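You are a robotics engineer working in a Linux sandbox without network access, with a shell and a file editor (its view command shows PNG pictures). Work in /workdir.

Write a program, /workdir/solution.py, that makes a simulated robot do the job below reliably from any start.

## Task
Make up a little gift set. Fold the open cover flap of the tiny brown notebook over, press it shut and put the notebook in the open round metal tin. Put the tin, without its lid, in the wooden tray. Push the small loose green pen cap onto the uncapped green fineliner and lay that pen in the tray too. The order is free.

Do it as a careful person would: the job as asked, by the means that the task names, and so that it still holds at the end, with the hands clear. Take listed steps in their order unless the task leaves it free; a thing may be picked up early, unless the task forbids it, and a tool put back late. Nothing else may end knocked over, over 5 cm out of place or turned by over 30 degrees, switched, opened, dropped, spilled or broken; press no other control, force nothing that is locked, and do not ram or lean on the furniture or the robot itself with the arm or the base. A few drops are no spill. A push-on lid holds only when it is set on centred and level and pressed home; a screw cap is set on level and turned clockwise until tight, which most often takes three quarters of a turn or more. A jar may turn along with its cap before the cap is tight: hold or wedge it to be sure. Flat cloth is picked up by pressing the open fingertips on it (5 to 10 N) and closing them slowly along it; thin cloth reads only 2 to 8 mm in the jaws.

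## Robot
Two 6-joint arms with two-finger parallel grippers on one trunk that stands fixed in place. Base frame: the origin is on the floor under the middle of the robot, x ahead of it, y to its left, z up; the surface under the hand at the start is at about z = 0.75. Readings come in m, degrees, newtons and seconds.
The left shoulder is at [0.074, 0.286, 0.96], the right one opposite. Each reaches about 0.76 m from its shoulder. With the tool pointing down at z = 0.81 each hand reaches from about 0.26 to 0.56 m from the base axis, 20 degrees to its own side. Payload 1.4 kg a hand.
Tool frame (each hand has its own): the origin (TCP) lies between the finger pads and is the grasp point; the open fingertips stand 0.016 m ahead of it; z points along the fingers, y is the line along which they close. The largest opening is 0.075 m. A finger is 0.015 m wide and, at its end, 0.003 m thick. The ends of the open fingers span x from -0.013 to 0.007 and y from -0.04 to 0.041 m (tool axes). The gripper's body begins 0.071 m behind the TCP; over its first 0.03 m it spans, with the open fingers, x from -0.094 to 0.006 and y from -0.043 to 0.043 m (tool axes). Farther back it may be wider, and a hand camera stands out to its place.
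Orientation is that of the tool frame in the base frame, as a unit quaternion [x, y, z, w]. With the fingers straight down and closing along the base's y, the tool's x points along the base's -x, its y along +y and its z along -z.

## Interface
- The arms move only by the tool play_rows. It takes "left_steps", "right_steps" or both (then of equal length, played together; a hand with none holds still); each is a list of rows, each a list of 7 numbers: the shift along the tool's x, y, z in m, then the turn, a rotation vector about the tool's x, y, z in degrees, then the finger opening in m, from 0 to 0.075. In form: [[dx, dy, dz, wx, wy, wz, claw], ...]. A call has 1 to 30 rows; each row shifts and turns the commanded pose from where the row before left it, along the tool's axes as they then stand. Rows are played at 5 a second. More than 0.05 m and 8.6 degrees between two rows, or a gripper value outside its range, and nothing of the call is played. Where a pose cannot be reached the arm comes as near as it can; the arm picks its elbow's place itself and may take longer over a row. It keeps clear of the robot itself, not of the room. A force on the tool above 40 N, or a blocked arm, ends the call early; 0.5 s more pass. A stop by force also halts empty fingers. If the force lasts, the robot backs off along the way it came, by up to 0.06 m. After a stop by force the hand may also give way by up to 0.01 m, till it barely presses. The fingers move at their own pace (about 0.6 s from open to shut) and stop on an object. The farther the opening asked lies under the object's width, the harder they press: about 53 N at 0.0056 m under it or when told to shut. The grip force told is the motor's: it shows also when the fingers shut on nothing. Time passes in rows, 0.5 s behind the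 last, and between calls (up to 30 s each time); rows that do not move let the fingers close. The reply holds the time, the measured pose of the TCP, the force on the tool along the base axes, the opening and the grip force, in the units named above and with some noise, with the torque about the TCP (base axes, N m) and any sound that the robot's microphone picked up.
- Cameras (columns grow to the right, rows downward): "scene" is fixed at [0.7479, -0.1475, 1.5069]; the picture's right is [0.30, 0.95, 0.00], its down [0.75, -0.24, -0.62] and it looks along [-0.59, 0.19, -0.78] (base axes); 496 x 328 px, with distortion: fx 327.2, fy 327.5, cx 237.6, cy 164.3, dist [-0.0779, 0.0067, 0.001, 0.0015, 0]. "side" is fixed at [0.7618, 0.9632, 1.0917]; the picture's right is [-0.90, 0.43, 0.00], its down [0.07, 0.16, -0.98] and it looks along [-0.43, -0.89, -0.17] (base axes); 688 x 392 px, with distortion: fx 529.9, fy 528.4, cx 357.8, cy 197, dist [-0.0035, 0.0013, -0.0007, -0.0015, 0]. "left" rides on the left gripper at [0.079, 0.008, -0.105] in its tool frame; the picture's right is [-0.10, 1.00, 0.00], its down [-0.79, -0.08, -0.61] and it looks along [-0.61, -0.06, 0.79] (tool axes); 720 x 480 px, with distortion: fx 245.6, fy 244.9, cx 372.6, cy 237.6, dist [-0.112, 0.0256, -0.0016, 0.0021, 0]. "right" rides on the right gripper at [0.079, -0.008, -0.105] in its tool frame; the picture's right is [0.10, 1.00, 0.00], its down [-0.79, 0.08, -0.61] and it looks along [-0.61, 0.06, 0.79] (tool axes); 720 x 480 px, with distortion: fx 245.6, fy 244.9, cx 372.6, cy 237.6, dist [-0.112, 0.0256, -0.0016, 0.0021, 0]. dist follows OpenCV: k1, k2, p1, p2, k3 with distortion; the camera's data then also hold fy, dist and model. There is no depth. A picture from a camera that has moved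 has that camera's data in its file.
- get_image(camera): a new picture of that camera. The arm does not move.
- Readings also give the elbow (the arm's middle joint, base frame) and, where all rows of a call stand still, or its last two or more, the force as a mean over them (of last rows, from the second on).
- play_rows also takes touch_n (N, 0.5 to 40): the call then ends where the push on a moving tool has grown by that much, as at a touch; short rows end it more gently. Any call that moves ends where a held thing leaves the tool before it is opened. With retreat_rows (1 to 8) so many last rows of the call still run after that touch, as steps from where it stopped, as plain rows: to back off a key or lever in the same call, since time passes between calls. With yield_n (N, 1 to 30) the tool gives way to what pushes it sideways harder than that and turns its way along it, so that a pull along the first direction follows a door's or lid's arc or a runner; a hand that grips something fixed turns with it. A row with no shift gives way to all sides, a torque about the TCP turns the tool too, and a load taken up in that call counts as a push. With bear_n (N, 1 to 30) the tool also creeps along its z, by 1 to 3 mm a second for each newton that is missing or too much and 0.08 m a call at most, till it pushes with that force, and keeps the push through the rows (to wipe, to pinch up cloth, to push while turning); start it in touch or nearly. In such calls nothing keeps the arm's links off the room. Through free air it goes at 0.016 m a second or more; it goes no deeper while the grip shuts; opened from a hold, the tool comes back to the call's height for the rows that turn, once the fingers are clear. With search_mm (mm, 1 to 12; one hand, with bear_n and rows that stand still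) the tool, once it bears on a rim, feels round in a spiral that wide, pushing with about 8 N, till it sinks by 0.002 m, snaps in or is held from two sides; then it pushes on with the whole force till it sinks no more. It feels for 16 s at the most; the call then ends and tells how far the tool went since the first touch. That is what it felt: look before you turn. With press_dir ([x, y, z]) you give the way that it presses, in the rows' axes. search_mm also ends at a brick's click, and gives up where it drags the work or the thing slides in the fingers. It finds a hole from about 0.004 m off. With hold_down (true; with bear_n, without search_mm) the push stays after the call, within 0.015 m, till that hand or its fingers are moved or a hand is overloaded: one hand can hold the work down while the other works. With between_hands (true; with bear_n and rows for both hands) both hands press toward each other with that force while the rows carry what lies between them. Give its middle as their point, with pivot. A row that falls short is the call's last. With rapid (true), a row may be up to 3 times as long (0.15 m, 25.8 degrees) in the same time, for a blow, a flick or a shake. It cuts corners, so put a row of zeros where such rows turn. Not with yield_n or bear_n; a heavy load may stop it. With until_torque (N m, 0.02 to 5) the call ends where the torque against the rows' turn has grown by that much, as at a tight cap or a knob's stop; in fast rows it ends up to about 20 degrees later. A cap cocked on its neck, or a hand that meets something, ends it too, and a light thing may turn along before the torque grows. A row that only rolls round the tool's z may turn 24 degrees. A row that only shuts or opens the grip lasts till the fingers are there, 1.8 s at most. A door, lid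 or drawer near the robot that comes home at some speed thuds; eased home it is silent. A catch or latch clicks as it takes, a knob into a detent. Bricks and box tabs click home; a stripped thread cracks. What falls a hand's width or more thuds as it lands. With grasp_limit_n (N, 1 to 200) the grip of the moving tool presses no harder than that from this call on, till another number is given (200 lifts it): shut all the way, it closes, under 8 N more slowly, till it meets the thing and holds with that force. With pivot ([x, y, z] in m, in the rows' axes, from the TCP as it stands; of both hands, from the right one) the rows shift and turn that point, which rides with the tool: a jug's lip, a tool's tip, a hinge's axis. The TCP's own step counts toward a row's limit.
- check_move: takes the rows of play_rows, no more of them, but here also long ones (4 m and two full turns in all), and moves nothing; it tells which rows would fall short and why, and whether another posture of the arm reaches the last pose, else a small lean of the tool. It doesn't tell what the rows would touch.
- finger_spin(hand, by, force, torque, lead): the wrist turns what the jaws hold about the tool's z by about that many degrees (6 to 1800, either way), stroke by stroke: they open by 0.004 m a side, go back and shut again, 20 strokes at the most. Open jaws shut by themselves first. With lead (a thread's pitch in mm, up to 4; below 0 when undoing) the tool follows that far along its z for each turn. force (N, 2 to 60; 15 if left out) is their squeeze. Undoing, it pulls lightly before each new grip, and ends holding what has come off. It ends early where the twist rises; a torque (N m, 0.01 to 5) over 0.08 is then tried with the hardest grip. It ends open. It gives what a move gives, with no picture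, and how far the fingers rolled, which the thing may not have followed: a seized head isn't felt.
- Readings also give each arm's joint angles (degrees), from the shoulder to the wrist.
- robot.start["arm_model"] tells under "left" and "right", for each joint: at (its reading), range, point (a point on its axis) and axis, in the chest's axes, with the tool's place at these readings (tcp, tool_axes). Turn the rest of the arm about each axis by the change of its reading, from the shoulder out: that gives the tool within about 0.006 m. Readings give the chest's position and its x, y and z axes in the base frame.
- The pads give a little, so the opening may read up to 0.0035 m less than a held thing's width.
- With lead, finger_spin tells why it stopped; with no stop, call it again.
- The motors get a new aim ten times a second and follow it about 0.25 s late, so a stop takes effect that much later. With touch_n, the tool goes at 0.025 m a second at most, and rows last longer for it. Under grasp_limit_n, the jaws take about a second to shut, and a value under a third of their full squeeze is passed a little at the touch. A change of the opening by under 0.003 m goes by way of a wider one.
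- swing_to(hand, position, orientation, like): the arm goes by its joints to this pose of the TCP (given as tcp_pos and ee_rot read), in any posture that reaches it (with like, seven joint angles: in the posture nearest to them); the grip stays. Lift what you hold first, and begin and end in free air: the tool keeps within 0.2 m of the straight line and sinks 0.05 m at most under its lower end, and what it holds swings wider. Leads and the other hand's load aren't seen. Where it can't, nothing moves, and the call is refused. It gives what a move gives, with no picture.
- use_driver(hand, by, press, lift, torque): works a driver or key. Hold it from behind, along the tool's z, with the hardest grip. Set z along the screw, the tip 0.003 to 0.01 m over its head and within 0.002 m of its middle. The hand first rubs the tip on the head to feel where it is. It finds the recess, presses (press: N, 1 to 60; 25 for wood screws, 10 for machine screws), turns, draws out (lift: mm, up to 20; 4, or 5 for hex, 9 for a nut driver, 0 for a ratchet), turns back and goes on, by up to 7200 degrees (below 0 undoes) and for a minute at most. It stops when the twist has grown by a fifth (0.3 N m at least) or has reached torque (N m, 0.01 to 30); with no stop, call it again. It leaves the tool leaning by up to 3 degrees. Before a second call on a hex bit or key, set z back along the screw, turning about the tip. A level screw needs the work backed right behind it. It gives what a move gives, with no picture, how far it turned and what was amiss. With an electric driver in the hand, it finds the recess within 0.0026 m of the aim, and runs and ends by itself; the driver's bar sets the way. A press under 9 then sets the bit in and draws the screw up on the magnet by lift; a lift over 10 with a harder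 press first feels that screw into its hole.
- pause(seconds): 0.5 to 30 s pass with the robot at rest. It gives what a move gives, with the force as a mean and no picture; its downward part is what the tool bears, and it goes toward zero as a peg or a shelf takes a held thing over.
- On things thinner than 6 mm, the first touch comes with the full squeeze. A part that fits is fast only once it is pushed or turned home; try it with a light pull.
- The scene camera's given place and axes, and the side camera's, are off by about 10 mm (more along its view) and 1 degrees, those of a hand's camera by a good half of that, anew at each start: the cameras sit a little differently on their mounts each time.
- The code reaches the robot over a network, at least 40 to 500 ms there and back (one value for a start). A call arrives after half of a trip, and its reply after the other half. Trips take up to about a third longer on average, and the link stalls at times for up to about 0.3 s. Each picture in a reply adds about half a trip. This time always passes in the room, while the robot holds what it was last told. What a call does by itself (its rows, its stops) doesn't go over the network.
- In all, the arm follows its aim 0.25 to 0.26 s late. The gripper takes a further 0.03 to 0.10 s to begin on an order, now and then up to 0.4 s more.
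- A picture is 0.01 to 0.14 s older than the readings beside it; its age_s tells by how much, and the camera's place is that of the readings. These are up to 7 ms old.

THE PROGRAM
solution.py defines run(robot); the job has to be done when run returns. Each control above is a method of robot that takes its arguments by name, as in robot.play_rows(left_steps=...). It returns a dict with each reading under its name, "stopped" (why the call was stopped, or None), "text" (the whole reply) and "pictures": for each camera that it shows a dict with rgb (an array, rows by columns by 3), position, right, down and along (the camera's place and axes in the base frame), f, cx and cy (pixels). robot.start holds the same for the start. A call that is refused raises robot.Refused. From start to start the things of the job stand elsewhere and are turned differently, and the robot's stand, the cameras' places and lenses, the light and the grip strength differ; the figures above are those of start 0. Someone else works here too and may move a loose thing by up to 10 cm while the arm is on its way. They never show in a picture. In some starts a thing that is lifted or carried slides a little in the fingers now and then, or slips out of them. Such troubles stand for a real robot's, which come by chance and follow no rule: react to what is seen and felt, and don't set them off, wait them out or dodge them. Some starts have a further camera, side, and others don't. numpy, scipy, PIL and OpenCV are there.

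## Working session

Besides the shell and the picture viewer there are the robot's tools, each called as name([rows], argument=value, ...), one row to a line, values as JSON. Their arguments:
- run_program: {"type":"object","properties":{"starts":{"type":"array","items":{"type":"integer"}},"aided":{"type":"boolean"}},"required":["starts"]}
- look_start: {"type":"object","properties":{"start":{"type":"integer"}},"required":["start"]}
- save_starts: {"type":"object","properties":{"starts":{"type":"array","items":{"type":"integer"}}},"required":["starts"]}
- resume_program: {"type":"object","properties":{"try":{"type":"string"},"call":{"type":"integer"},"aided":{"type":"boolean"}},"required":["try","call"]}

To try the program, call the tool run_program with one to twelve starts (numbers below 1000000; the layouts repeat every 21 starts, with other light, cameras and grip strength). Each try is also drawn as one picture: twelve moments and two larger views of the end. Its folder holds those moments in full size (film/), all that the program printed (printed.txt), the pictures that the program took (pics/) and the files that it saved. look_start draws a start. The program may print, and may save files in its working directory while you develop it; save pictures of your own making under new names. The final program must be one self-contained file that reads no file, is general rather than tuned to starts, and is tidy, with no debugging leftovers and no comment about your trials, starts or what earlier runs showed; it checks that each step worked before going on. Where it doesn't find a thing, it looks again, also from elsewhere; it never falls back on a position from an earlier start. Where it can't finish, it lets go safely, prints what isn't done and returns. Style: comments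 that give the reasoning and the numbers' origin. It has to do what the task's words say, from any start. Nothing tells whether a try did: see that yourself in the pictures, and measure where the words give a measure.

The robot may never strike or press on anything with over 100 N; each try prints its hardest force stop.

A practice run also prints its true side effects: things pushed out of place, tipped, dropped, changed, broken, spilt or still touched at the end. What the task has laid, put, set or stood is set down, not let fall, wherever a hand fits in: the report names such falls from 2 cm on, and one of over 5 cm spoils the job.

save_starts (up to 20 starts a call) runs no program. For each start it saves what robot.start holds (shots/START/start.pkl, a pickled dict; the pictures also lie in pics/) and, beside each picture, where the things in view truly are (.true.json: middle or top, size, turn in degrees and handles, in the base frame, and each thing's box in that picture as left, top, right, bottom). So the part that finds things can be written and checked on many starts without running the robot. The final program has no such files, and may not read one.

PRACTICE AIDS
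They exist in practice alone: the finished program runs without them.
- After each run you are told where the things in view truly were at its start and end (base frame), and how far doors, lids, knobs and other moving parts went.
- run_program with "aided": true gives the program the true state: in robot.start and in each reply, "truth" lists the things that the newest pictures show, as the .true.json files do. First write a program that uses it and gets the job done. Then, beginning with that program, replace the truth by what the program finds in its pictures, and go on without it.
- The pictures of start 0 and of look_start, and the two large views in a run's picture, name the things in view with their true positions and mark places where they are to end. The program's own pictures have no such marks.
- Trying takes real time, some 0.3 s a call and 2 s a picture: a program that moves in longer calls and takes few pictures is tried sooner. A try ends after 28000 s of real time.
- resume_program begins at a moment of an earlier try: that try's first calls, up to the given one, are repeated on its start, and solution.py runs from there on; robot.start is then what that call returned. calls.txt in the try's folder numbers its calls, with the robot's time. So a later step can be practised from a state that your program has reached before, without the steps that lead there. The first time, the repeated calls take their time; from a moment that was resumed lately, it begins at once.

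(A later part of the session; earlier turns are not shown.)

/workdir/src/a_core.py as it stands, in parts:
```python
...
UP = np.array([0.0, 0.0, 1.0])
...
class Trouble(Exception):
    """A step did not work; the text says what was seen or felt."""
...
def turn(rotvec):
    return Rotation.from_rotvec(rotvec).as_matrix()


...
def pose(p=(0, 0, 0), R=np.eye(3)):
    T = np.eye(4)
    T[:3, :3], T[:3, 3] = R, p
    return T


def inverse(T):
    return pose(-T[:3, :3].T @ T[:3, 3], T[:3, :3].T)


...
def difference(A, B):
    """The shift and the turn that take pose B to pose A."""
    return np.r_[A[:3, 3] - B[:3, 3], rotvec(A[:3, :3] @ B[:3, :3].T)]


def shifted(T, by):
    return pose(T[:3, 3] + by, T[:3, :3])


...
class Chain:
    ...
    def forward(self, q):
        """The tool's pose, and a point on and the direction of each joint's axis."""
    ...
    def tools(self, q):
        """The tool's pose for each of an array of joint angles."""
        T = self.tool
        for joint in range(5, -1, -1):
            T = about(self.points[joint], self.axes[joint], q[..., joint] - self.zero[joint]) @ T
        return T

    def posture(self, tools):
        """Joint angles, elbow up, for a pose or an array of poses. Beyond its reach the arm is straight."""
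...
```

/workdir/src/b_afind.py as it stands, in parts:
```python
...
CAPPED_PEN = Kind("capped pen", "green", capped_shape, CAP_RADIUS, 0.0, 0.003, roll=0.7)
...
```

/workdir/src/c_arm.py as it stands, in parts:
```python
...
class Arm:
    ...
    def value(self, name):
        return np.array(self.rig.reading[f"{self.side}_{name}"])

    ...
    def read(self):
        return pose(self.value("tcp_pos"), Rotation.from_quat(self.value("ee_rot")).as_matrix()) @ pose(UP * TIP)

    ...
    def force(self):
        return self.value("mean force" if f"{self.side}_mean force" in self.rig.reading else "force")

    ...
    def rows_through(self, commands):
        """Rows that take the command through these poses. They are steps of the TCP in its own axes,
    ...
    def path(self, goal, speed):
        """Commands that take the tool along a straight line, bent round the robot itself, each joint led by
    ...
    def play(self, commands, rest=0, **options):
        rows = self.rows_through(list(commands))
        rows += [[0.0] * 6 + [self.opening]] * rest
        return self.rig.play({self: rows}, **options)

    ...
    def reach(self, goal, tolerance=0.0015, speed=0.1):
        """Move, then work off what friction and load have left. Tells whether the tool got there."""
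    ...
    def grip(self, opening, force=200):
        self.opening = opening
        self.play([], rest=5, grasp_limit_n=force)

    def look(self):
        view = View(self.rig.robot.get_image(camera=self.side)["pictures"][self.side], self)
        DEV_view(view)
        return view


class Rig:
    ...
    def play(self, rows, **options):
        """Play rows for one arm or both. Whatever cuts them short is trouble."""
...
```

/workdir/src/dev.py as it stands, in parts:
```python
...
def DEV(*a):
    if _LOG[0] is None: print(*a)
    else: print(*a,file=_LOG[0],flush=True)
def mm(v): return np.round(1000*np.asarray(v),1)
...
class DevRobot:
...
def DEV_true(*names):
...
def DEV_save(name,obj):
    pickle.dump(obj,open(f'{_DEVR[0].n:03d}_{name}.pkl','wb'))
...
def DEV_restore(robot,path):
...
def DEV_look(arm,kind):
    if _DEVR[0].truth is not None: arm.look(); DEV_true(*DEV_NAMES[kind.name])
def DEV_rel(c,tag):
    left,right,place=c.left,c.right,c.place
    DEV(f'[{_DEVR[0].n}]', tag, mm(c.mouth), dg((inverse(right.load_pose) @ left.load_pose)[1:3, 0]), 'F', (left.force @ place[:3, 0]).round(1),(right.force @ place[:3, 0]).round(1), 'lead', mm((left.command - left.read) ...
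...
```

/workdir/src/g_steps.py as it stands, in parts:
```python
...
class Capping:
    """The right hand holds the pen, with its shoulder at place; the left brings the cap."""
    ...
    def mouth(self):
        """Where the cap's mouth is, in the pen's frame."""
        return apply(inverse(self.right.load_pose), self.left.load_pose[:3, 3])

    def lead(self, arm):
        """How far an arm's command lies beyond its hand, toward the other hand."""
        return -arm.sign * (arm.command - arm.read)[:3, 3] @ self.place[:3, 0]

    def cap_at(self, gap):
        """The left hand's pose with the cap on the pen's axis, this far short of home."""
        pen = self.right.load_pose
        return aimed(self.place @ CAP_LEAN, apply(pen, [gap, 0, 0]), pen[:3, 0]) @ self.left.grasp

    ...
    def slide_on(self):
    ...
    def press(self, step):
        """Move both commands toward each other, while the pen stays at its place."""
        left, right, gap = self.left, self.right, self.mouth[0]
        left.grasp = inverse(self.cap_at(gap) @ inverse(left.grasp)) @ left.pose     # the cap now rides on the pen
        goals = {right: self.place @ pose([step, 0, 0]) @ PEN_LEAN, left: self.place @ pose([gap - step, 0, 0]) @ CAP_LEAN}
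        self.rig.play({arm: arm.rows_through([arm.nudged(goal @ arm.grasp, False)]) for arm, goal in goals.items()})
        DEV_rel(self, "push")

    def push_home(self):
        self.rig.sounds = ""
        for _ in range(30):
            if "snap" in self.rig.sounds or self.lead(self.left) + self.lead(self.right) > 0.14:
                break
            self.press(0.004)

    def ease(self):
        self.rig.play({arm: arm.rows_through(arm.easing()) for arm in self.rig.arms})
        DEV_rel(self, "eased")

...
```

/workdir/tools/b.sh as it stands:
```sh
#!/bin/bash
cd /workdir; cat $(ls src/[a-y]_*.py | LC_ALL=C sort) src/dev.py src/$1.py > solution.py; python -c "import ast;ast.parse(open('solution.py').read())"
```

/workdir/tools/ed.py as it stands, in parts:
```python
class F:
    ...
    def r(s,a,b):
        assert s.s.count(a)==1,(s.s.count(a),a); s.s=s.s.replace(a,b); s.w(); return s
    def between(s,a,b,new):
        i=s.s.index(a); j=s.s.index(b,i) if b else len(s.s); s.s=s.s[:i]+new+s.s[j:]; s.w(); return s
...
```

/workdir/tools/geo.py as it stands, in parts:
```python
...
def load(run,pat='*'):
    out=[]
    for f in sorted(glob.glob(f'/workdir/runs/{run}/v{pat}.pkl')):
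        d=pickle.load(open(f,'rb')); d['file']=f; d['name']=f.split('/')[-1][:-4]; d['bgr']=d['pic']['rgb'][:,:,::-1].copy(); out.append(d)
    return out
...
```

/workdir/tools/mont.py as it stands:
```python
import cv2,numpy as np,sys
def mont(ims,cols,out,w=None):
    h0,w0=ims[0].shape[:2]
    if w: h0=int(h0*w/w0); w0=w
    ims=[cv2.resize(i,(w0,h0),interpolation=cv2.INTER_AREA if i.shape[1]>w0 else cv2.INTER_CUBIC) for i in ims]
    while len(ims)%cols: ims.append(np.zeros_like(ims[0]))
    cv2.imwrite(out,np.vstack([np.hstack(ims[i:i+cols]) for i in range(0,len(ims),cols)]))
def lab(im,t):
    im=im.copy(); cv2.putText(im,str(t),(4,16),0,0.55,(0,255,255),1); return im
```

```bash
cd /workdir && sed -n 95,215p src/a_core.py; cat src/e7.py | cut -c1-200 | head -50
```

```text
# ---------------------------------------------------------------- arm model

class Chain:
    """The arm as its motors read it. Poses are those of the point between the fingertips."""

    UPRIGHT = np.radians([0, 0, 0, 0, 90, 0])       # at these readings the whole arm points straight up

    def __init__(self, model, chest):
        self.zero = np.radians(model["at"])[JOINTS]
        self.limits = np.radians(model["range"])[JOINTS]
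        self.points = np.array(model["point"])[JOINTS] + chest
        self.axes = unit(np.array(model["axis"])[JOINTS])
        axes = Rotation.from_matrix(np.transpose(model["tool_axes"])).as_matrix()
        self.tool = pose(model["tcp"] + chest, axes) @ pose(UP * TIP)
        # Upper arm, forearm and wrist link lie in one upright plane: complex numbers, up + i * outward.
        tool, points, axes = self.forward(self.UPRIGHT)
        planar = points[:, 2] + 1j * points[:, 0]
        self.shoulder = np.r_[points[0, :2], points[1, 2]]
        self.collar, self.upper, self.fore, self.link = np.diff(planar[:5])
        self.wrist = apply(inverse(tool), points[3] + UP * self.link.real)
        self.senses = np.sign(axes.sum(axis=1))

    def forward(self, q):
        """The tool's pose, and a point on and the direction of each joint's axis."""
        T, points, axes = np.eye(4), [], []
        for point, axis, angle in zip(self.points, self.axes, q - self.zero):
            points.append(apply(T, point))
            axes.append(T[:3, :3] @ axis)
            T = T @ about(point, axis, angle)
        return T @ self.tool, np.array(points), np.array(axes)

    def tools(self, q):
        """The tool's pose for each of an array of joint angles."""
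        T = self.tool
        for joint in range(5, -1, -1):
            T = about(self.points[joint], self.axes[joint], q[..., joint] - self.zero[joint]) @ T
        return T

    def posture(self, tools):
        """Joint angles, elbow up, for a pose or an array of poses. Beyond its reach the arm is straight."""
        wrist = tools[..., :3, :3] @ self.wrist + tools[..., :3, 3] - self.shoulder
        bearing = np.arctan2(wrist[..., 1], wrist[..., 0])
        # The tool's three axes: their parts outward + i * across, and upward.
        flat = (tools[..., 0, :3] + 1j * tools[..., 1, :3]) * np.exp(-1j * bearing)[..., None]
        planar = tools[..., 2, :3] + 1j * flat.real
        dip = np.angle(planar[..., 2]) % (2 * np.pi)
        normal = (planar * np.exp(-1j * dip)[..., None]).imag
        span = (wrist[..., 2] + 1j * (np.hypot(wrist[..., 0], wrist[..., 1]) - self.collar.imag)
                - self.link.real * np.exp(1j * dip))
        upper, fore = abs(self.upper), abs(self.fore)
        bend = np.arccos(np.clip((abs(span) ** 2 - upper ** 2 - fore ** 2) / (2 * upper * fore), -1, 1))
        shoulder = np.angle(span / (upper + fore * np.exp(1j * bend)))
        elbow = bend - np.angle(self.fore)
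        angles = [bearing, shoulder, elbow, dip - shoulder - elbow, -np.arcsin(flat[..., 2].imag),
                  np.arctan2(-normal[..., 1], normal[..., 0])]
        return self.UPRIGHT + self.senses * np.stack(angles, axis=-1)


class Errors:
    """How an arm and its camera differ from their readings. The numbers are multiples of a
    spread round an expected value, so that zero is the best guess before any picture."""

    COUNT = 20

    def __init__(self, x=np.zeros(COUNT)):
        self.offsets = 0.04 * x[:6]                         # rad; the sheet tells of 2 to 6 degrees
        self.base = 0.007 * x[6:9]                          # m
        self.mount_shift = 0.008 * x[9:12]                  # m, in the tool's axes
        self.mount_turn = turn(0.008 * x[12:15])
        # Shoulder, elbow and two wrist joints sag with the lever of the hand's weight (rad per m).
        self.sag = np.array([0.015, 0.0, 0.1, 0.16]) + np.array([0.01, 0.02, 0.04, 0.04]) * x[15:19]
        # No weight loads the first joint, so it trails its motor by its play, either way.
        self.play = 0.002 + 0.0005 * x[19]

    def correction(self, frames, swing):
        """The rigid move that takes a pose as read to the true one."""
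        T, points, axes = frames
        weight_at = 0.7 * points[5] + 0.3 * T[:3, 3]
        angles = self.offsets.copy()
        angles[0] -= self.play * swing
        angles[1:5] += self.sag * np.sum(np.cross(weight_at - points[1:5], -UP) * axes[1:5], axis=1)
        G = pose(self.base)
        for point, axis, angle in zip(points, axes, angles):
            G = G @ about(point, axis, angle)
        return G

    def mounted(self, nominal):
        """The camera's true pose on the tool."""
        return pose(nominal[:3, 3] + self.mount_shift, self.mount_turn @ nominal[:3, :3])


# ---------------------------------------------------------------- pictures

class View:
    """One picture. That of a hand's camera also keeps the arm's readings."""

    def __init__(self, picture, arm=None):
        self.rgb = picture["rgb"]
        self.matrix = np.array([[picture["f"], 0, picture["cx"]],
                                [0, picture.get("fy", picture["f"]), picture["cy"]], [0, 0, 1]])
        self.dist = np.array(picture.get("dist", np.zeros(5)), float)
        axes = np.transpose([picture["right"], picture["down"], picture["along"]])
        self.read = pose(picture["position"], Rotation.from_matrix(axes).as_matrix())
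        self.camera, self.side = self.read, None
        self.values = self.colours = None
        self.covered = np.zeros(self.rgb.shape[:2], bool)
        if arm:
            self.side, self.width, self.swing = arm.side, arm.width, arm.swing
            self.frames = arm.chain.forward(arm.q)
            self.mount = inverse(arm.read) @ self.read
            self.correct(arm.errors, self.mount if arm.mount is None else arm.mount)

    def correct(self, errors, mount):
        self.tool = errors.correction(self.frames, self.swing) @ self.read @ inverse(mount)
        self.camera = self.tool @ errors.mounted(mount)

    def behind(self, lumps):
        """The same picture, with the parts that these lumps cover left out."""
        balanced(self)
        other = copy.copy(self)
        other.covered = cv2.dilate(silhouette(self, lumps)[0].astype(np.uint8), np.ones((11, 11))) > 0
def crossing(sightings,point):
    A,b=np.zeros((3,3)),np.zeros(3)
    for s in sightings:
        o=s.view.camera[:3,3]; d=unit(apply(s.pose,point)-o); M=np.eye(3)-np.outer(d,d); A+=M; b+=M@o
    return np.linalg.solve(A,b)
def run(robot):
    robot=DevRobot(robot); rig,P=DEV_restore(robot,'/workdir/runs/006_start7/ck_calib.pkl')
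    H={}
    S=pose([0.37,0.0,TABLE+0.045],turn(UP*np.radians(180+40)))
    for a,kind,G,off,roll in ((rig.right,BARE_PEN,pose([-0.04,0,-PEN_RADIUS],pointing_down(np.pi)),-0.0,1),(rig.left,LOOSE_CAP,pose([0.017,0,-CAP_RADIUS],pointing_down(0)),0.04,-1)):
        T=P[kind.name]; a.opening=0.03
        def flat(T): return pose([*T[:2,3],TABLE+kind.rest],turn(UP*heading(T[:3,0])))
        for h in (0.05,0.018):
            g=flat(T)@G
            a.reach(shifted(g,UP*h),0.003,0.15); s=sightings(a.look(),kind,doubt=0.008)[0]; T=s.pose; DEV(kind.name,mm(T[:3,3]),s.score)
        g=flat(T)@G; a.lower(g); a.grip(0,200); DEV_arm(a,'gripped'); H[a.side]=inverse(G)
        a.move(shifted(g,UP*0.04),0.05); DEV_arm(a,'lifted',shifted(g,UP*0.04)); v=a.look(); DEV_true('fineliner pen','pen cap')
        s=track(v,kind,a.pose@H[a.side],[.003,.003,.003,0,.1,.02]); DEV('H',mm((inverse(a.pose)@s.pose)[:3,3]))
        goal=S@pose([off,0,0],turn([np.radians(-30*roll),0,0]))@G
        if a is rig.right: a.move(shifted(goal,[0.03,-0.06,0]),0.1); goalr=goal
        else: a.move(shifted(goal,[-0.03,0.04,0]),0.1); rig.right.reach(goalr,.003); a.reach(goal,.003)
    L,R=rig.left,rig.right
    def measure():
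        V=[a.look() for a in rig.arms]; DEV_true('fineliner pen','pen cap')
        for a,kind,xs in ((R,BARE_PEN,(-0.03,0.02)),(L,LOOSE_CAP,(0.0,0.025))):
            T=a.pose@H[a.side]
            seen=[track(v,kind,T,[.004,.004,.004,0.3*(a is L),.05,.05]) for v in V]
            p,q=[crossing(seen,[x,0,0]) for x in xs]; d=unit(q-p)
            N=pose(p-d*xs[0],turn(np.cross(T[:3,0],d))@T[:3,:3]); H[a.side]=inverse(a.pose)@N; DEV('H',kind.name,mm(H[a.side][:3,3]),dg(H[a.side][1:3,0]))
        rel('measured')
    def rel(tag):
        M=inverse(R.pose@H['right'])@L.pose@H['left']; DEV(robot.n,tag,mm(M[:3,3]),dg(M[1:3,0]),'FL',(L.force@S[:3,:3]).round(1),'FR',(R.force@S[:3,:3]).round(1),'lead',mm((L.command-L.read)[:3,3]@S[:
    def goal_at(gap):
        Pn=R.pose@H['right']; C=S@pose([0,0,0],turn([np.radians(30),0,0]))
        return pose(apply(Pn,[gap,0,0]),turn(np.cross(C[:3,0],Pn[:3,0]))@C[:3,:3])@inverse(H['left'])
    for i in range(2):
        measure(); L.reach(goal_at(0.034),0.001)
    measure()
    DEV_state(rig,'station',(P,H))
    for i in range(30):
        M=rel('push')
        L.play([L.nudged(goal_at(M[0,3]-0.003),M[0,3]>0.015)])
        if i%4==3: R.look(); DEV_true('fineliner pen','pen cap')
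        if (L.force@S[:3,0])>22: break
    rel('end')
    for a in rig.arms: a.look()
    DEV_state(rig,'pushed',(P,H))
```

```bash
cd /workdir && cat > src/e13.py <<'EOF'
def run(robot):
    robot=DevRobot(robot); rig,desk=DEV_restore(robot,'/workdir/runs/021_start5/ck_lined.pkl')
    c=Capping(rig,pose([0.365,-0.12,0.79],turn(UP*np.radians(-145)))); D=[]
    def tr():
        c.right.look(); DEV_true('fineliner pen','pen cap')
    def rec(): D.append([(a.q,a.chain.posture(a.command),a.chain.posture(a.read),a.force,a.value('ft_torque'),a.chain.forward(a.q)) for a in rig.arms])
    try:
        c.slide_on(); c.ease(); L=c.left; tr()
        gap=c.mouth[0]; L.grip(0.016); L.grasp=pose([-0.009,0,0])@L.grasp; L.reach(c.cap_at(gap),0.001,0.03); L.grip(0.0); DEV_rel(c,'regripped'); tr(); L.look()
        k=0
        while c.lead(c.left)+c.lead(c.right)<0.14:
            c.press(0.004); k+=1; rec()
            if k%3==0: tr()
        c.left.look(); c.ease(); tr()
    except Exception: DEV(traceback.format_exc())
    DEV_save('D',D)
EOF
tools/b.sh e13
```

```text
(no output)
```

resume_program(try="021_start5", call=84, aided=true)

```text
start 5: the program ran to its end; ended at 212 s after 66 calls; force stops 0; side effects: fineliner green is still touched; fineliner green/cap is still touched; picture: runs/023_start5/film.png
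truly, at the start (base frame, m): tiny notebook cover middle [0.42, -0.163, 0.764], turned to 131.4 degrees (shut 0.0, open 180.0); tiny notebook middle [0.42, -0.134, 0.753], turned -90.0 degrees; round tin middle [0.387, -0.011, 0.764], turned -135.0 degrees; wooden display tray middle [0.559, -0.02, 0.759], turned 80.0 degrees; fineliner pen middle [0.319, 0.08, 0.755], turned -90.0 degrees; pen cap middle [0.391, 0.141, 0.756], turned -45.0 degrees; eighth tiny notebook leaf middle [0.42, -0.134, 0.756], turned to 0.0 degrees (shut 0.0, open 180.0); tiny notebook charm middle [0.451, -0.156, 0.755], turned to 0.0 degrees (shut -70.0, open 70.0); thirteenth tiny sketchbook leaf middle [0.605, -0.41, 0.769], turned to 111.0 degrees (shut 0.0, open 180.0); tiny sketchbook cover middle [0.605, -0.415, 0.766], turned to 126.2 degrees (shut 0.0, open 180.0); twelfth tiny sketchbook leaf middle [0.605, -0.387, 0.759], turned to 6.8 degrees (shut 0.0, open 180.0); tiny sketchbook middle [0.605, -0.386, 0.753], turned -89.0 degrees; art brush middle [0.68, 0.15, 0.755], turned -90.0 degrees; cobalt gel pen middle [0.629, -0.457, 0.757], turned 151.0 degrees; gel pen middle [0.632, -0.495, 0.757], turned 138.0 degrees; drawing card middle [0.565, -0.7, 0.75], turned -86.0 degrees
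truly, at the end (base frame, m): tiny notebook cover middle [0.42, -0.163, 0.764], turned to 131.4 degrees (shut 0.0, open 180.0); tiny notebook middle [0.42, -0.134, 0.753], turned -90.0 degrees; round tin middle [0.392, -0.061, 0.764], turned -167.0 degrees; wooden display tray middle [0.559, -0.02, 0.759], turned 80.0 degrees; fineliner pen middle [0.412, -0.08, 0.792], turned -54.0 degrees; pen cap middle [0.366, -0.113, 0.794], turned -55.0 degrees; eighth tiny notebook leaf middle [0.42, -0.134, 0.756], turned to 0.0 degrees (shut 0.0, open 180.0); seventh tiny notebook leaf middle [0.42, -0.134, 0.755], turned to 0.0 degrees (shut 0.0, open 180.0); sixth tiny notebook leaf middle [0.42, -0.134, 0.755], turned to 0.0 degrees (shut 0.0, open 180.0); fifth tiny notebook leaf middle [0.42, -0.134, 0.754], turned to 0.0 degrees (shut 0.0, open 180.0); fourth tiny notebook leaf middle [0.42, -0.134, 0.754], turned to 0.0 degrees (shut 0.0, open 180.0); third tiny notebook leaf middle [0.42, -0.134, 0.753], turned to 0.0 degrees (shut 0.0, open 180.0); second tiny notebook leaf middle [0.42, -0.134, 0.753], turned to 0.0 degrees (shut 0.0, open 180.0); first tiny notebook leaf middle [0.42, -0.134, 0.752], turned to 0.0 degrees (shut 0.0, open 180.0); tiny notebook charm middle [0.451, -0.156, 0.755], turned to 0.0 degrees (shut -70.0, open 70.0); pen cap middle [0.625, -0.256, 0.756], turned -123.0 degrees
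truly, parts that move: tiny notebook cover turns from 0 (shut) to 180 (open) degrees: 131.4 at the start, 131.4 to 131.4 on the way, 131.4 at the end; eighth tiny notebook leaf turns from 0 (shut) to 180 (open) degrees: 0 at the start, 0 to 0 on the way, 0 at the end; tiny notebook charm turns from -70 (shut) to 70 (open) degrees: 0 at the start, 0 to 0 on the way, 0 at the end; thirteenth tiny sketchbook leaf turns from 0 (shut) to 180 (open) degrees: 111 at the start, 111 to 111 on the way, 111 at the end; tiny sketchbook cover turns from 0 (shut) to 180 (open) degrees: 126.2 at the start, 126.2 to 126.2 on the way, 126.2 at the end; twelfth tiny sketchbook leaf turns from 0 (shut) to 180 (open) degrees: 6.8 at the start, 6.8 to 6.8 on the way, 6.8 at the end; seventh tiny notebook leaf turns from 0 (shut) to 180 (open) degrees: 0 at the start, 0 to 0 on the way, 0 at the end; sixth tiny notebook leaf turns from 0 (shut) to 180 (open) degrees: 0 at the start, 0 to 0 on the way, 0 at the end
```

```bash
cd /workdir && grep -v slide runs/023*/log.txt | cut -c1-170
```

```text
[110] eased [ 5.3 -0.9 -0.3] [-0.6  0.8] F 0.1 -0.7 lead [-0.  1.  0.] [ 2. -0. -0.]
   TRUE pen [418 -77 788] y-52.0 t93 f0.778 cap [ 371 -110  786] y-54.0 t93 f0.778
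[113 187.5] nudge left p [ 363.4 -123.5  783.2] err [-1.6 -2.4  1.7] [-0.3  0.1 -0. ] lag [-1.1 -3.8  4. ] F [-0.5 -0.1  2.1] w 16.2 0.0
[114 188.2] nudge left p [ 365.3 -121.5  782.2] err [ 0.3 -0.3  0.7] [-0.2  0.1 -0. ] lag [-0.4 -3.8  4.9] F [ 0.4 -1.3  1.1] w 16.2 0.0
[115] regripped [ 4.9 -0.6 -0.4] [ 0.  -0.1] F 0.5 -0.3 lead [-2. -2. -4.] [ 2. -0. -0.]
   TRUE pen [418 -77 788] y-52.0 t93 f0.777 cap [ 372 -111  785] y-54.0 t94 f0.777
[118] push [ 3.6  0.3 -0.7] [-0.6  0.8] F 0.8 -10.0 lead [-2. -1.  2.] [ 8. -0.  5.]
[119] push [ 3.  -0.1  0.1] [-1.   0.4] F 1.7 0.8 lead [-6. -2.  6.] [10. -0.  8.]
[120] push [3.6 0.3 0.2] [-0.8  0.4] F 2.9 -5.3 lead [-10.  -2.   6.] [12. -1.  8.]
   TRUE pen [408 -85 789] y-52.0 t91 f0.781 cap [ 362 -118  789] y-55.0 t90 f0.782
[122] push [3.3 0.4 0.6] [-1.1  1. ] F 3.4 -6.8 lead [-15.  -3.   6.] [13. -2.  7.]
[123] push [ 2.9 -0.6  0.4] [-0.6  0.5] F 4.6 0.7 lead [-18.  -4.   5.] [17. -4.  7.]
[124] push [ 2.8  0.4 -0.5] [-0.8  0.7] F 4.5 -3.0 lead [-21.  -5.   4.] [20. -4.  5.]
   TRUE pen [410 -85 792] y-53.0 t92 f0.784 cap [ 364 -118  792] y-57.0 t87 f0.785
[126] push [ 2.5  0.3 -0.6] [-0.3  1. ] F 4.0 -8.5 lead [-22.  -6.   4.] [25. -5.  3.]
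[127] push [ 1.9 -0.   0.5] [-0.5  0.5] F 6.5 -2.6 lead [-26.  -6.   4.] [27. -6.  3.]
[128] push [ 1.6  0.2 -0.2] [-0.8  0.7] F 6.5 0.1 lead [-29.  -6.   4.] [30. -6.  2.]
   TRUE pen [410 -85 791] y-53.0 t91 f0.783 cap [ 364 -118  791] y-57.0 t86 f0.783
[130] push [1.3 0.3 0.1] [-1.1  1. ] F 6.3 -0.2 lead [-32.  -6.   4.] [33. -6.  2.]
[131] push [ 0.9  0.1 -0. ] [-0.5  0.7] F 7.2 -1.6 lead [-35.  -6.   4.] [36. -6.  1.]
[132] push [0.4 0.4 0.1] [-0.6  0.6] F 7.4 -0.8 lead [-38.  -7.   5.] [40. -6.  1.]
   TRUE pen [411 -85 791] y-53.0 t91 f0.783 cap [ 365 -117  791] y-56.0 t85 f0.783
[134] push [ 0.3 -0.2 -0.8] [-0.8  0.9] F 7.6 -7.8 lead [-41.  -6.   6.] [43. -7.  1.]
[135] push [-0.2 -0.4 -0.2] [-1.   0.7] F 8.4 -14.1 lead [-45.  -6.   7.] [45. -5.  2.]
[136] push [-0.7  0.8  0.2] [-0.8  0.8] F 8.7 -10.2 lead [-48.  -5.   8.] [48. -5.  2.]
   TRUE pen [410 -84 790] y-53.0 t91 f0.782 cap [ 363 -116  790] y-56.0 t85 f0.782
[138] push [-1.  -0.8 -0.3] [-0.4  0.9] F 10.2 -5.2 lead [-52.  -3.   8.] [50. -3.  2.]
[139] push [-1.7 -0.1 -0.2] [-0.6  0.6] F 8.8 -3.9 lead [-56.  -2.   8.] [52. -2.  2.]
[140] push [-1.9 -0.5 -0.9] [-0.2  0.5] F 11.3 -14.5 lead [-60.   0.   9.] [55. -2.  2.]
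   TRUE pen [409 -82 791] y-54.0 t91 f0.783 cap [ 362 -114  791] y-56.0 t83 f0.783
[142] push [-2.7 -0.5  0.1] [-0.8  1. ] F 11.1 -11.1 lead [-63.   2.   8.] [57. -1.  1.]
[143] push [-3.1  0.   0.2] [-0.4  0.6] F 11.7 -5.9 lead [-67.   2.   8.] [60. -0.  0.]
[144] push [-3.5 -0.3 -0.6] [-0.5  1. ] F 13.5 -12.3 lead [-69.   2.   8.] [64. -1. -1.]
   TRUE pen [410 -81 792] y-53.0 t91 f0.785 cap [ 365 -113  793] y-55.0 t82 f0.784
[146] push [-3.7  0.4  1.4] [-1.   0.9] F 12.1 -10.1 lead [-72.   2.   7.] [67. -0. -1.]
[147] push [-3.9  0.2  0.1] [-0.8  0.9] F 13.7 -11.6 lead [-75.   2.   7.] [70.  0. -1.]
[149] eased [3.  0.3 0.6] [-0.9  2.3] F 0.6 6.6 lead [-4. -0. -1.] [ 5. -0. -1.]
   TRUE pen [412 -80 792] y-54.0 t90 f0.786 cap [ 366 -113  794] y-55.0 t81 f0.784
```

```bash
cd /workdir && ls runs/023*/ | head -40; cat tools/vw.py; cat > /tmp/v1.py <<'EOF'
import pickle,cv2,numpy as np,glob,sys
sys.path.insert(0,'/workdir/tools')
from mont import *
ims=[]
for f in ['116_view_right_','117_view_left_','150_view_right_','148_view_left_']:
    v=pickle.load(open(f'/workdir/runs/023_start5/{f}.pkl','rb'))
    im=v['rgb'][130:330,270:490,::-1]
    ims.append(cv2.resize(np.clip(im*1.4,0,255).astype(np.uint8),None,fx=3.2,fy=3.2,interpolation=cv2.INTER_CUBIC))
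cv2.imwrite('/workdir/v/a.png',np.vstack([np.hstack(ims[:2]),np.hstack(ims[2:])]))
EOF
python /tmp/v1.py
```

```text
111_view_right_.pkl
116_view_right_.pkl
117_view_left_.pkl
121_view_right_.pkl
125_view_right_.pkl
129_view_right_.pkl
133_view_right_.pkl
137_view_right_.pkl
141_view_right_.pkl
145_view_right_.pkl
148_view_left_.pkl
150_D.pkl
150_view_right_.pkl
calls.txt
film
film.png
log.txt
pics
printed.txt
solution.py
exec(open('/workdir/tools/off.py').read())
# vw.py run first last [x0 y0 x1 y1] 
run=sys.argv[1]; a,b=int(sys.argv[2]),int(sys.argv[3]); c=list(map(int,sys.argv[4:8])) or [0,0,720,480]
V=[v for v in load_views(run) if a<=int(v.name.split('_')[0])<=b]; V.sort(key=lambda v:int(v.name.split('_')[0]))
if len(V)>24: V=[V[int(i)] for i in np.linspace(0,len(V)-1,24)]
cols=2 if len(V)<=4 else 3 if len(V)<=9 else 4; w=1500//cols
mont([lab(cv2.resize((255*(v.rgb[c[1]:c[3],c[0]:c[2],::-1]/255)**0.8).astype(np.uint8),(w,w*(c[3]-c[1])//(c[2]-c[0])),interpolation=cv2.INTER_CUBIC if w>c[2]-c[0] else cv2.INTER_AREA),v.name) for v in V],cols,'/workdir/v/a.png')
```

View /workdir/v/a.png

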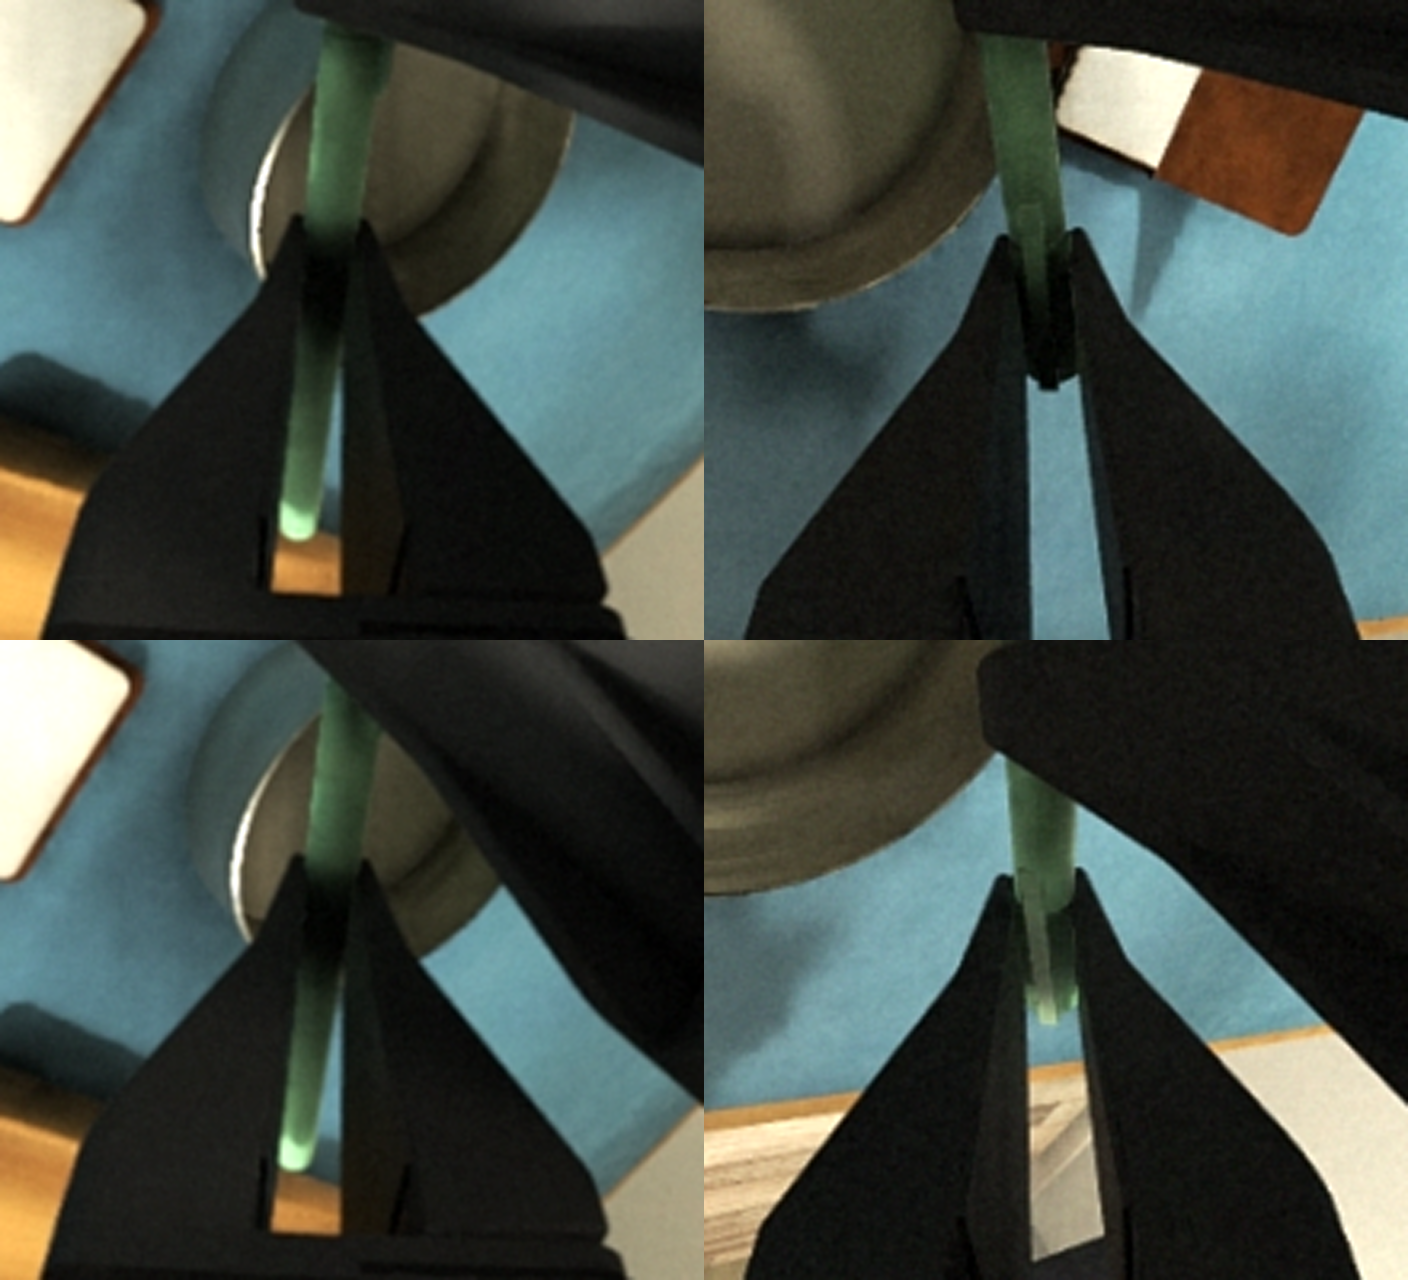

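```bash
cd /workdir && cat > /tmp/k.py <<'EOF'
import pickle,numpy as np
np.set_printoptions(precision=2,suppress=True,linewidth=200)
D=pickle.load(open('/workdir/runs/023_start5/150_D.pkl','rb'))
TIP=0.016
for i,n in enumerate(['left','right']):
    L=[];T=[]
    for d in D:
        q,qc,qr,F,M,(P,pts,ax)=d[i]
        tcp=P[:3,3]-TIP*P[:3,2]
        tau=np.cross(ax,tcp-pts)@F+ax@M
        L.append(qc-qr);T.append(-tau)
    L=np.array(L);T=np.array(T)
    print(n); 
    for l,t in list(zip(L,T))[::3]: print(np.degrees(l),t)
    print('K',np.array([np.polyfit(L[:,j],T[:,j],1)[0] for j in range(6)]), 'K0',(L*T).sum(0)/(L*L).sum(0))
EOF
python /tmp/k.py; grep -n "TIP" src/a_core.py | head -3
```

```text
left
[-0.14 -0.33 -0.2   0.86  0.31  0.4 ] [-0.38 -0.41 -0.38 -0.13  0.09 -0.  ]
[-1.1  -0.9   0.28  0.88  1.47 -0.3 ] [-1.71 -0.31  1.07  0.8   0.57  0.09]
[-1.74 -0.9   0.54  0.94  2.04 -0.49] [-1.94  0.73  1.09  0.59  0.44  0.03]
[-2.24 -0.73  0.44  0.81  3.75 -0.18] [-3.13  0.58  1.47  0.9   0.82  0.1 ]
[-2.94 -0.88  0.04  1.46  4.48 -0.49] [-3.75 -0.24  0.34  0.34  1.   -0.  ]
[-3.52 -0.77 -0.33  0.87  6.3  -0.51] [-5.   -1.27 -0.72 -0.17  1.44 -0.12]
[-4.03 -0.21 -0.94 -0.22  8.03 -0.34] [-5.41 -0.68 -1.46 -0.9   1.6  -0.23]
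[-4.59 -0.22 -0.5  -1.36  9.05 -0.45] [-6.02 -0.5  -0.71 -0.43  1.67 -0.1 ]
K [ 74.09 -78.94 124.69  40.     9.75   8.88] K0 [ 77.52  24.44 126.16  22.48  12.03  10.48]
right
[ 0.04 -0.63  0.14  2.13  0.64 -0.39] [ 1.34  1.04  3.09  2.33 -0.22  0.13]
[-0.12 -0.27 -0.39  4.14  0.06 -0.23] [ 0.91  0.38  1.95  1.61 -0.21  0.08]
[-0.21  0.25  0.56  5.28 -0.14 -0.62] [ 0.68  0.44  2.31  1.87 -0.07 -0.03]
[-0.02  0.72  0.66  6.87  0.37 -1.29] [-0.6  -0.25 -0.19 -0.05  0.23 -0.27]
[ 0.01  0.74  1.42  8.17  1.   -1.47] [ 0.07  1.03  2.29  1.5   0.18 -0.21]
[-0.07  0.74  1.46  9.63  2.43 -1.76] [-0.69  0.91  1.49  0.83  0.51 -0.39]
[-0.04  0.76  1.81 10.65  3.61 -2.61] [ 0.26  1.43  3.27  2.18  0.37 -0.34]
[-0.17  1.24  2.28 11.97  4.18 -2.94] [-0.27  1.47  2.93  1.76  0.55 -0.43]
K [23.95 42.08 58.72  6.38  8.59 10.13] K0 [24.16 52.8  79.66  8.8   8.33  9.21]
11:TIP = 0.016         # the fingertips stand this far ahead of the TCP
108:        self.tool = pose(model["tcp"] + chest, axes) @ pose(UP * TIP)
```

```bash
cd /workdir && cat tools/ed.py; cat > /tmp/p.py <<'EOF'
exec(open('/workdir/tools/ed.py').read())
f=F('c_arm.py')
f.r('''STIFFNESS = 400     # N per m that a command lies under the tool; sideways it is about half of that
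''','''GAINS = np.array([80, 80, 80, 10, 10, 10])      # N m per rad of that lead: the force readings against it
STIFFNESS = 400     # N per m that a command lies under the tool
''')
f.between('''    def nudged(self''','''        to_joints =''','''    @property
    def jacobian(self):
        T, points, axes = self.chain.forward(self.q)
        return np.vstack([np.cross(axes, T[:3, 3] - points).T, axes.T])

    def pushing(self, command, force):
        """A command, led on by just what each joint needs for the tool to push with this much more force."""
        return self.chain.tools(self.chain.posture(command) + force @ self.jacobian[:3] / GAINS)

    def nudged(self, goal, free=True):
        """The command moved by what the tool lacks to a goal close by. A joint that has to move
        also gets most of its friction's lead at once, or it would stick for several steps."""
        J = self.jacobian
''')
f=F('g_steps.py')
f.between('''    def press(self''','''    def ease(self''','''    def push_home(self):
        """Push the hands together, harder and harder, till the cap snaps. It takes about 9 N, and only
        while it is straight, so each step also brings both hands back onto the pen's axis."""
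        seated = inverse(self.right.pose) @ self.left.pose
        pen_hand = self.right.pose
        self.rig.sounds = ""
        for _ in range(12):
            along = (self.left.pose - pen_hand @ seated)[:3, 3] @ self.axis
            goals = {self.right: pen_hand, self.left: shifted(pen_hand @ seated, along * self.axis)}
            self.rig.play({arm: arm.rows_through([arm.pushing(arm.nudged(goal, False), -arm.sign * push * self.axis)
                                                  for push in (0.5, 1.0, 1.5)]) for arm, goal in goals.items()})
            DEV_rel(self, "push"); DEV_look(self.right, CAPPED_PEN)
            if "snap" in self.rig.sounds:
                return
        raise Trouble("the cap did not snap home")

''')
f.r('''self.rig, self.left, self.right, self.place = rig, rig.left, rig.right, place
''','''self.rig, self.left, self.right = rig, rig.left, rig.right
        self.place, self.axis = place, place[:3, 0]
''')
f.r("(arm.command - arm.read)[:3, 3] @ self.place[:3, 0]","(arm.command - arm.read)[:3, 3] @ self.axis")
EOF
python /tmp/p.py; cat > src/e13.py <<'EOF'
def run(robot):
    robot=DevRobot(robot); rig,desk=DEV_restore(robot,'/workdir/runs/021_start5/ck_lined.pkl')
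    c=Capping(rig,pose([0.365,-0.12,0.79],turn(UP*np.radians(-145)))); D=[]
    try:
        for a in rig.arms: DEV(mm(difference(a.chain.tools(a.chain.posture(a.command)),a.command)))
        c.slide_on(); DEV_look(c.right,CAPPED_PEN); c.ease(); c.push_home(); c.ease(); DEV_look(c.right,CAPPED_PEN)
    except Exception: DEV(traceback.format_exc())
EOF
tools/b.sh e13
```

```text
class F:
    def __init__(s,n): s.p='/workdir/src/'+n+'.py'; s.s=open(s.p).read()
    def r(s,a,b):
        assert s.s.count(a)==1,(s.s.count(a),a); s.s=s.s.replace(a,b); s.w(); return s
    def between(s,a,b,new):
        i=s.s.index(a); j=s.s.index(b,i) if b else len(s.s); s.s=s.s[:i]+new+s.s[j:]; s.w(); return s
    def w(s): open(s.p,'w').write(s.s)Traceback (most recent call last):
  File "/tmp/p.py", line 2, in <module>
    f=F('c_arm.py')
  File "<string>", line 2, in __init__
FileNotFoundError: [Errno 2] No such file or directory: '/workdir/src/c_arm.py.py'
```

resume_program(try="021_start5", call=84, aided=true)

```text
start 5: the program ran to its end; ended at 206 s after 52 calls; force stops 0; side effects: fineliner green is still touched; fineliner green/cap is still touched; picture: runs/024_start5/film.png
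truly, at the start (base frame, m): tiny notebook cover middle [0.42, -0.163, 0.764], turned to 131.4 degrees (shut 0.0, open 180.0); tiny notebook middle [0.42, -0.134, 0.753], turned -90.0 degrees; round tin middle [0.387, -0.011, 0.764], turned -135.0 degrees; wooden display tray middle [0.559, -0.02, 0.759], turned 80.0 degrees; fineliner pen middle [0.319, 0.08, 0.755], turned -90.0 degrees; pen cap middle [0.391, 0.141, 0.756], turned -45.0 degrees; eighth tiny notebook leaf middle [0.42, -0.134, 0.756], turned to 0.0 degrees (shut 0.0, open 180.0); tiny notebook charm middle [0.451, -0.156, 0.755], turned to 0.0 degrees (shut -70.0, open 70.0); thirteenth tiny sketchbook leaf middle [0.605, -0.41, 0.769], turned to 111.0 degrees (shut 0.0, open 180.0); tiny sketchbook cover middle [0.605, -0.415, 0.766], turned to 126.2 degrees (shut 0.0, open 180.0); twelfth tiny sketchbook leaf middle [0.605, -0.387, 0.759], turned to 6.8 degrees (shut 0.0, open 180.0); tiny sketchbook middle [0.605, -0.386, 0.753], turned -89.0 degrees; art brush middle [0.68, 0.15, 0.755], turned -90.0 degrees; cobalt gel pen middle [0.629, -0.457, 0.757], turned 151.0 degrees; gel pen middle [0.632, -0.495, 0.757], turned 138.0 degrees; drawing card middle [0.565, -0.7, 0.75], turned -86.0 degrees
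truly, at the end (base frame, m): tiny notebook cover middle [0.42, -0.163, 0.764], turned to 131.4 degrees (shut 0.0, open 180.0); tiny notebook middle [0.42, -0.134, 0.753], turned -90.0 degrees; round tin middle [0.392, -0.061, 0.764], turned -167.0 degrees; wooden display tray middle [0.559, -0.02, 0.759], turned 80.0 degrees; fineliner pen middle [0.41, -0.081, 0.792], turned -54.0 degrees; pen cap middle [0.364, -0.113, 0.793], turned -55.0 degrees; eighth tiny notebook leaf middle [0.42, -0.134, 0.756], turned to 0.0 degrees (shut 0.0, open 180.0); seventh tiny notebook leaf middle [0.42, -0.134, 0.755], turned to 0.0 degrees (shut 0.0, open 180.0); sixth tiny notebook leaf middle [0.42, -0.134, 0.755], turned to 0.0 degrees (shut 0.0, open 180.0); fifth tiny notebook leaf middle [0.42, -0.134, 0.754], turned to 0.0 degrees (shut 0.0, open 180.0); fourth tiny notebook leaf middle [0.42, -0.134, 0.754], turned to 0.0 degrees (shut 0.0, open 180.0); third tiny notebook leaf middle [0.42, -0.134, 0.753], turned to 0.0 degrees (shut 0.0, open 180.0); second tiny notebook leaf middle [0.42, -0.134, 0.753], turned to 0.0 degrees (shut 0.0, open 180.0); first tiny notebook leaf middle [0.42, -0.134, 0.752], turned to 0.0 degrees (shut 0.0, open 180.0); tiny notebook charm middle [0.451, -0.156, 0.755], turned to 0.0 degrees (shut -70.0, open 70.0); pen cap middle [0.625, -0.256, 0.756], turned -123.0 degrees
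truly, parts that move: tiny notebook cover turns from 0 (shut) to 180 (open) degrees: 131.4 at the start, 131.4 to 131.4 on the way, 131.4 at the end; eighth tiny notebook leaf turns from 0 (shut) to 180 (open) degrees: 0 at the start, 0 to 0 on the way, 0 at the end; tiny notebook charm turns from -70 (shut) to 70 (open) degrees: 0 at the start, 0 to 0 on the way, 0 at the end; thirteenth tiny sketchbook leaf turns from 0 (shut) to 180 (open) degrees: 111 at the start, 111 to 111 on the way, 111 at the end; tiny sketchbook cover turns from 0 (shut) to 180 (open) degrees: 126.2 at the start, 126.2 to 126.2 on the way, 126.2 at the end; twelfth tiny sketchbook leaf turns from 0 (shut) to 180 (open) degrees: 6.8 at the start, 6.8 to 6.8 on the way, 6.8 at the end; seventh tiny notebook leaf turns from 0 (shut) to 180 (open) degrees: 0 at the start, 0 to 0 on the way, 0 at the end; sixth tiny notebook leaf turns from 0 (shut) to 180 (open) degrees: 0 at the start, 0 to 0 on the way, 0 at the end
```

```bash
cd /workdir && grep -v slide runs/024*/log.txt | cut -c1-170
```

```text
[-0.  -0.1  0.  -0.1  0.  -0.1]
[ 0.  -0.  -0.  -0.1  0.   0. ]
   TRUE pen [419 -79 787] y-52.0 t93 f0.777 cap [ 372 -112  785] y-54.0 t93 f0.778
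[111] eased [3.7 0.1 0.6] [-0.6  1. ] F 0.3 2.5 lead [-1.  0.  0.] [ 1. -1. -0.]
[112] push [ 2.5 -0.2 -1.7] [-0.5  0.4] F -0.8 -8.7 lead [-2.  1.  6.] [ 6. -1.  4.]
[113] push [ 2.5 -0.   0.8] [-1.   0.4] F 1.3 1.3 lead [-6.  1.  9.] [ 7. -1.  8.]
[114] push [3.6 0.5 0.2] [-0.7  0.3] F 2.5 -5.5 lead [-11.   2.  10.] [ 8. -0.  8.]
[115] push [ 3.2 -0.1 -0.3] [-0.9  0.8] F 3.5 -4.5 lead [-14.   1.  10.] [12. -1.  7.]
[116] push [ 2.9  0.1 -0.1] [-0.7  0.7] F 3.9 -7.6 lead [-17.   0.  10.] [14. -2.  7.]
[117] push [2.6 0.  0.4] [-0.5  0.6] F 4.8 -4.7 lead [-21.  -0.   8.] [16. -3.  5.]
[118] push [ 2.6  0.1 -0.4] [-0.6  0.8] F 5.1 2.0 lead [-25.  -0.   9.] [20. -3.  5.]
[119] push [ 2.3  0.3 -1. ] [-0.8  1.1] F 5.0 -8.7 lead [-27.  -1.   9.] [24. -3.  3.]
[120] push [ 1.8 -0.2  0.3] [-0.4  0.6] F 5.8 -5.7 lead [-29.  -2.   9.] [27. -4.  3.]
[121] push [ 1.2 -0.  -0.4] [-0.7  1.1] F 5.9 -2.1 lead [-33.  -2.   9.] [29. -5.  3.]
[122] push [ 0.7  1.2 -0. ] [-0.6  0.6] F 6.4 -4.2 lead [-37.  -3.  10.] [31. -5.  3.]
[123] push [0.5 0.4 0.2] [-1.   1.1] F 7.7 -3.2 lead [-39.  -3.   9.] [36. -5.  1.]
[124] push [ 0.   0.  -0.4] [-0.7  0.8] F 7.0 0.7 lead [-42.  -3.  10.] [39. -5.  0.]
[125] push [ 0.1  0.2 -0.4] [-0.6  0.8] F 6.8 -6.5 lead [-44.  -3.  10.] [43. -5. -0.]
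[126] push [-0.7  0.3 -0.5] [-1.3  1. ] F 8.9 -4.8 lead [-48.  -2.  11.] [45. -4. -0.]
[127] push [-0.9  0.  -0.2] [-0.5  0.6] F 9.2 -6.5 lead [-52.  -1.  11.] [48. -4. -0.]
[128] push [-1.3 -0.2 -0.4] [-0.8  0.3] F 10.1 -5.5 lead [-56.   0.  12.] [50. -3. -0.]
[129] push [-1.7  0.  -0.2] [-0.9  1.2] F 10.2 -6.1 lead [-58.   0.  11.] [54. -4. -2.]
[130] push [-1.7 -0.  -0.1] [-0.6  0.7] F 11.4 -10.5 lead [-61.   2.  11.] [57. -1. -3.]
[131] push [-2.8 -0.4 -0.4] [-0.2  0.4] F 11.9 -10.2 lead [-65.   5.  11.] [59.  0. -3.]
[132] push [-3.   0.3  0. ] [-0.6  0.7] F 13.1 -9.9 lead [-70.   6.  11.] [61.  2. -4.]
[133] push [-4.   0.1  0.3] [-0.4  0.9] F 11.8 -10.6 lead [-73.   6.  10.] [63.  2. -4.]
[134] push [-3.7 -0.2  0.1] [-0.6  1. ] F 13.6 -10.7 lead [-76.   6.  10.] [67.  1. -4.]
[135] eased [2.7 0.1 0.5] [-0.8  2.2] F 0.9 3.6 lead [-6.  1. -1.] [ 3. -0. -1.]
   TRUE pen [410 -81 792] y-54.0 t90 f0.785 cap [ 365 -113  793] y-55.0 t81 f0.783
```

```bash
cd /workdir && sed -i "s#s.p='/workdir/src/'+n+'.py'#s.p='/workdir/src/'+n.removesuffix('.py')+'.py'#" tools/ed.py && python /tmp/p.py && tools/b.sh e13 && echo ok
```

```text
ok
```

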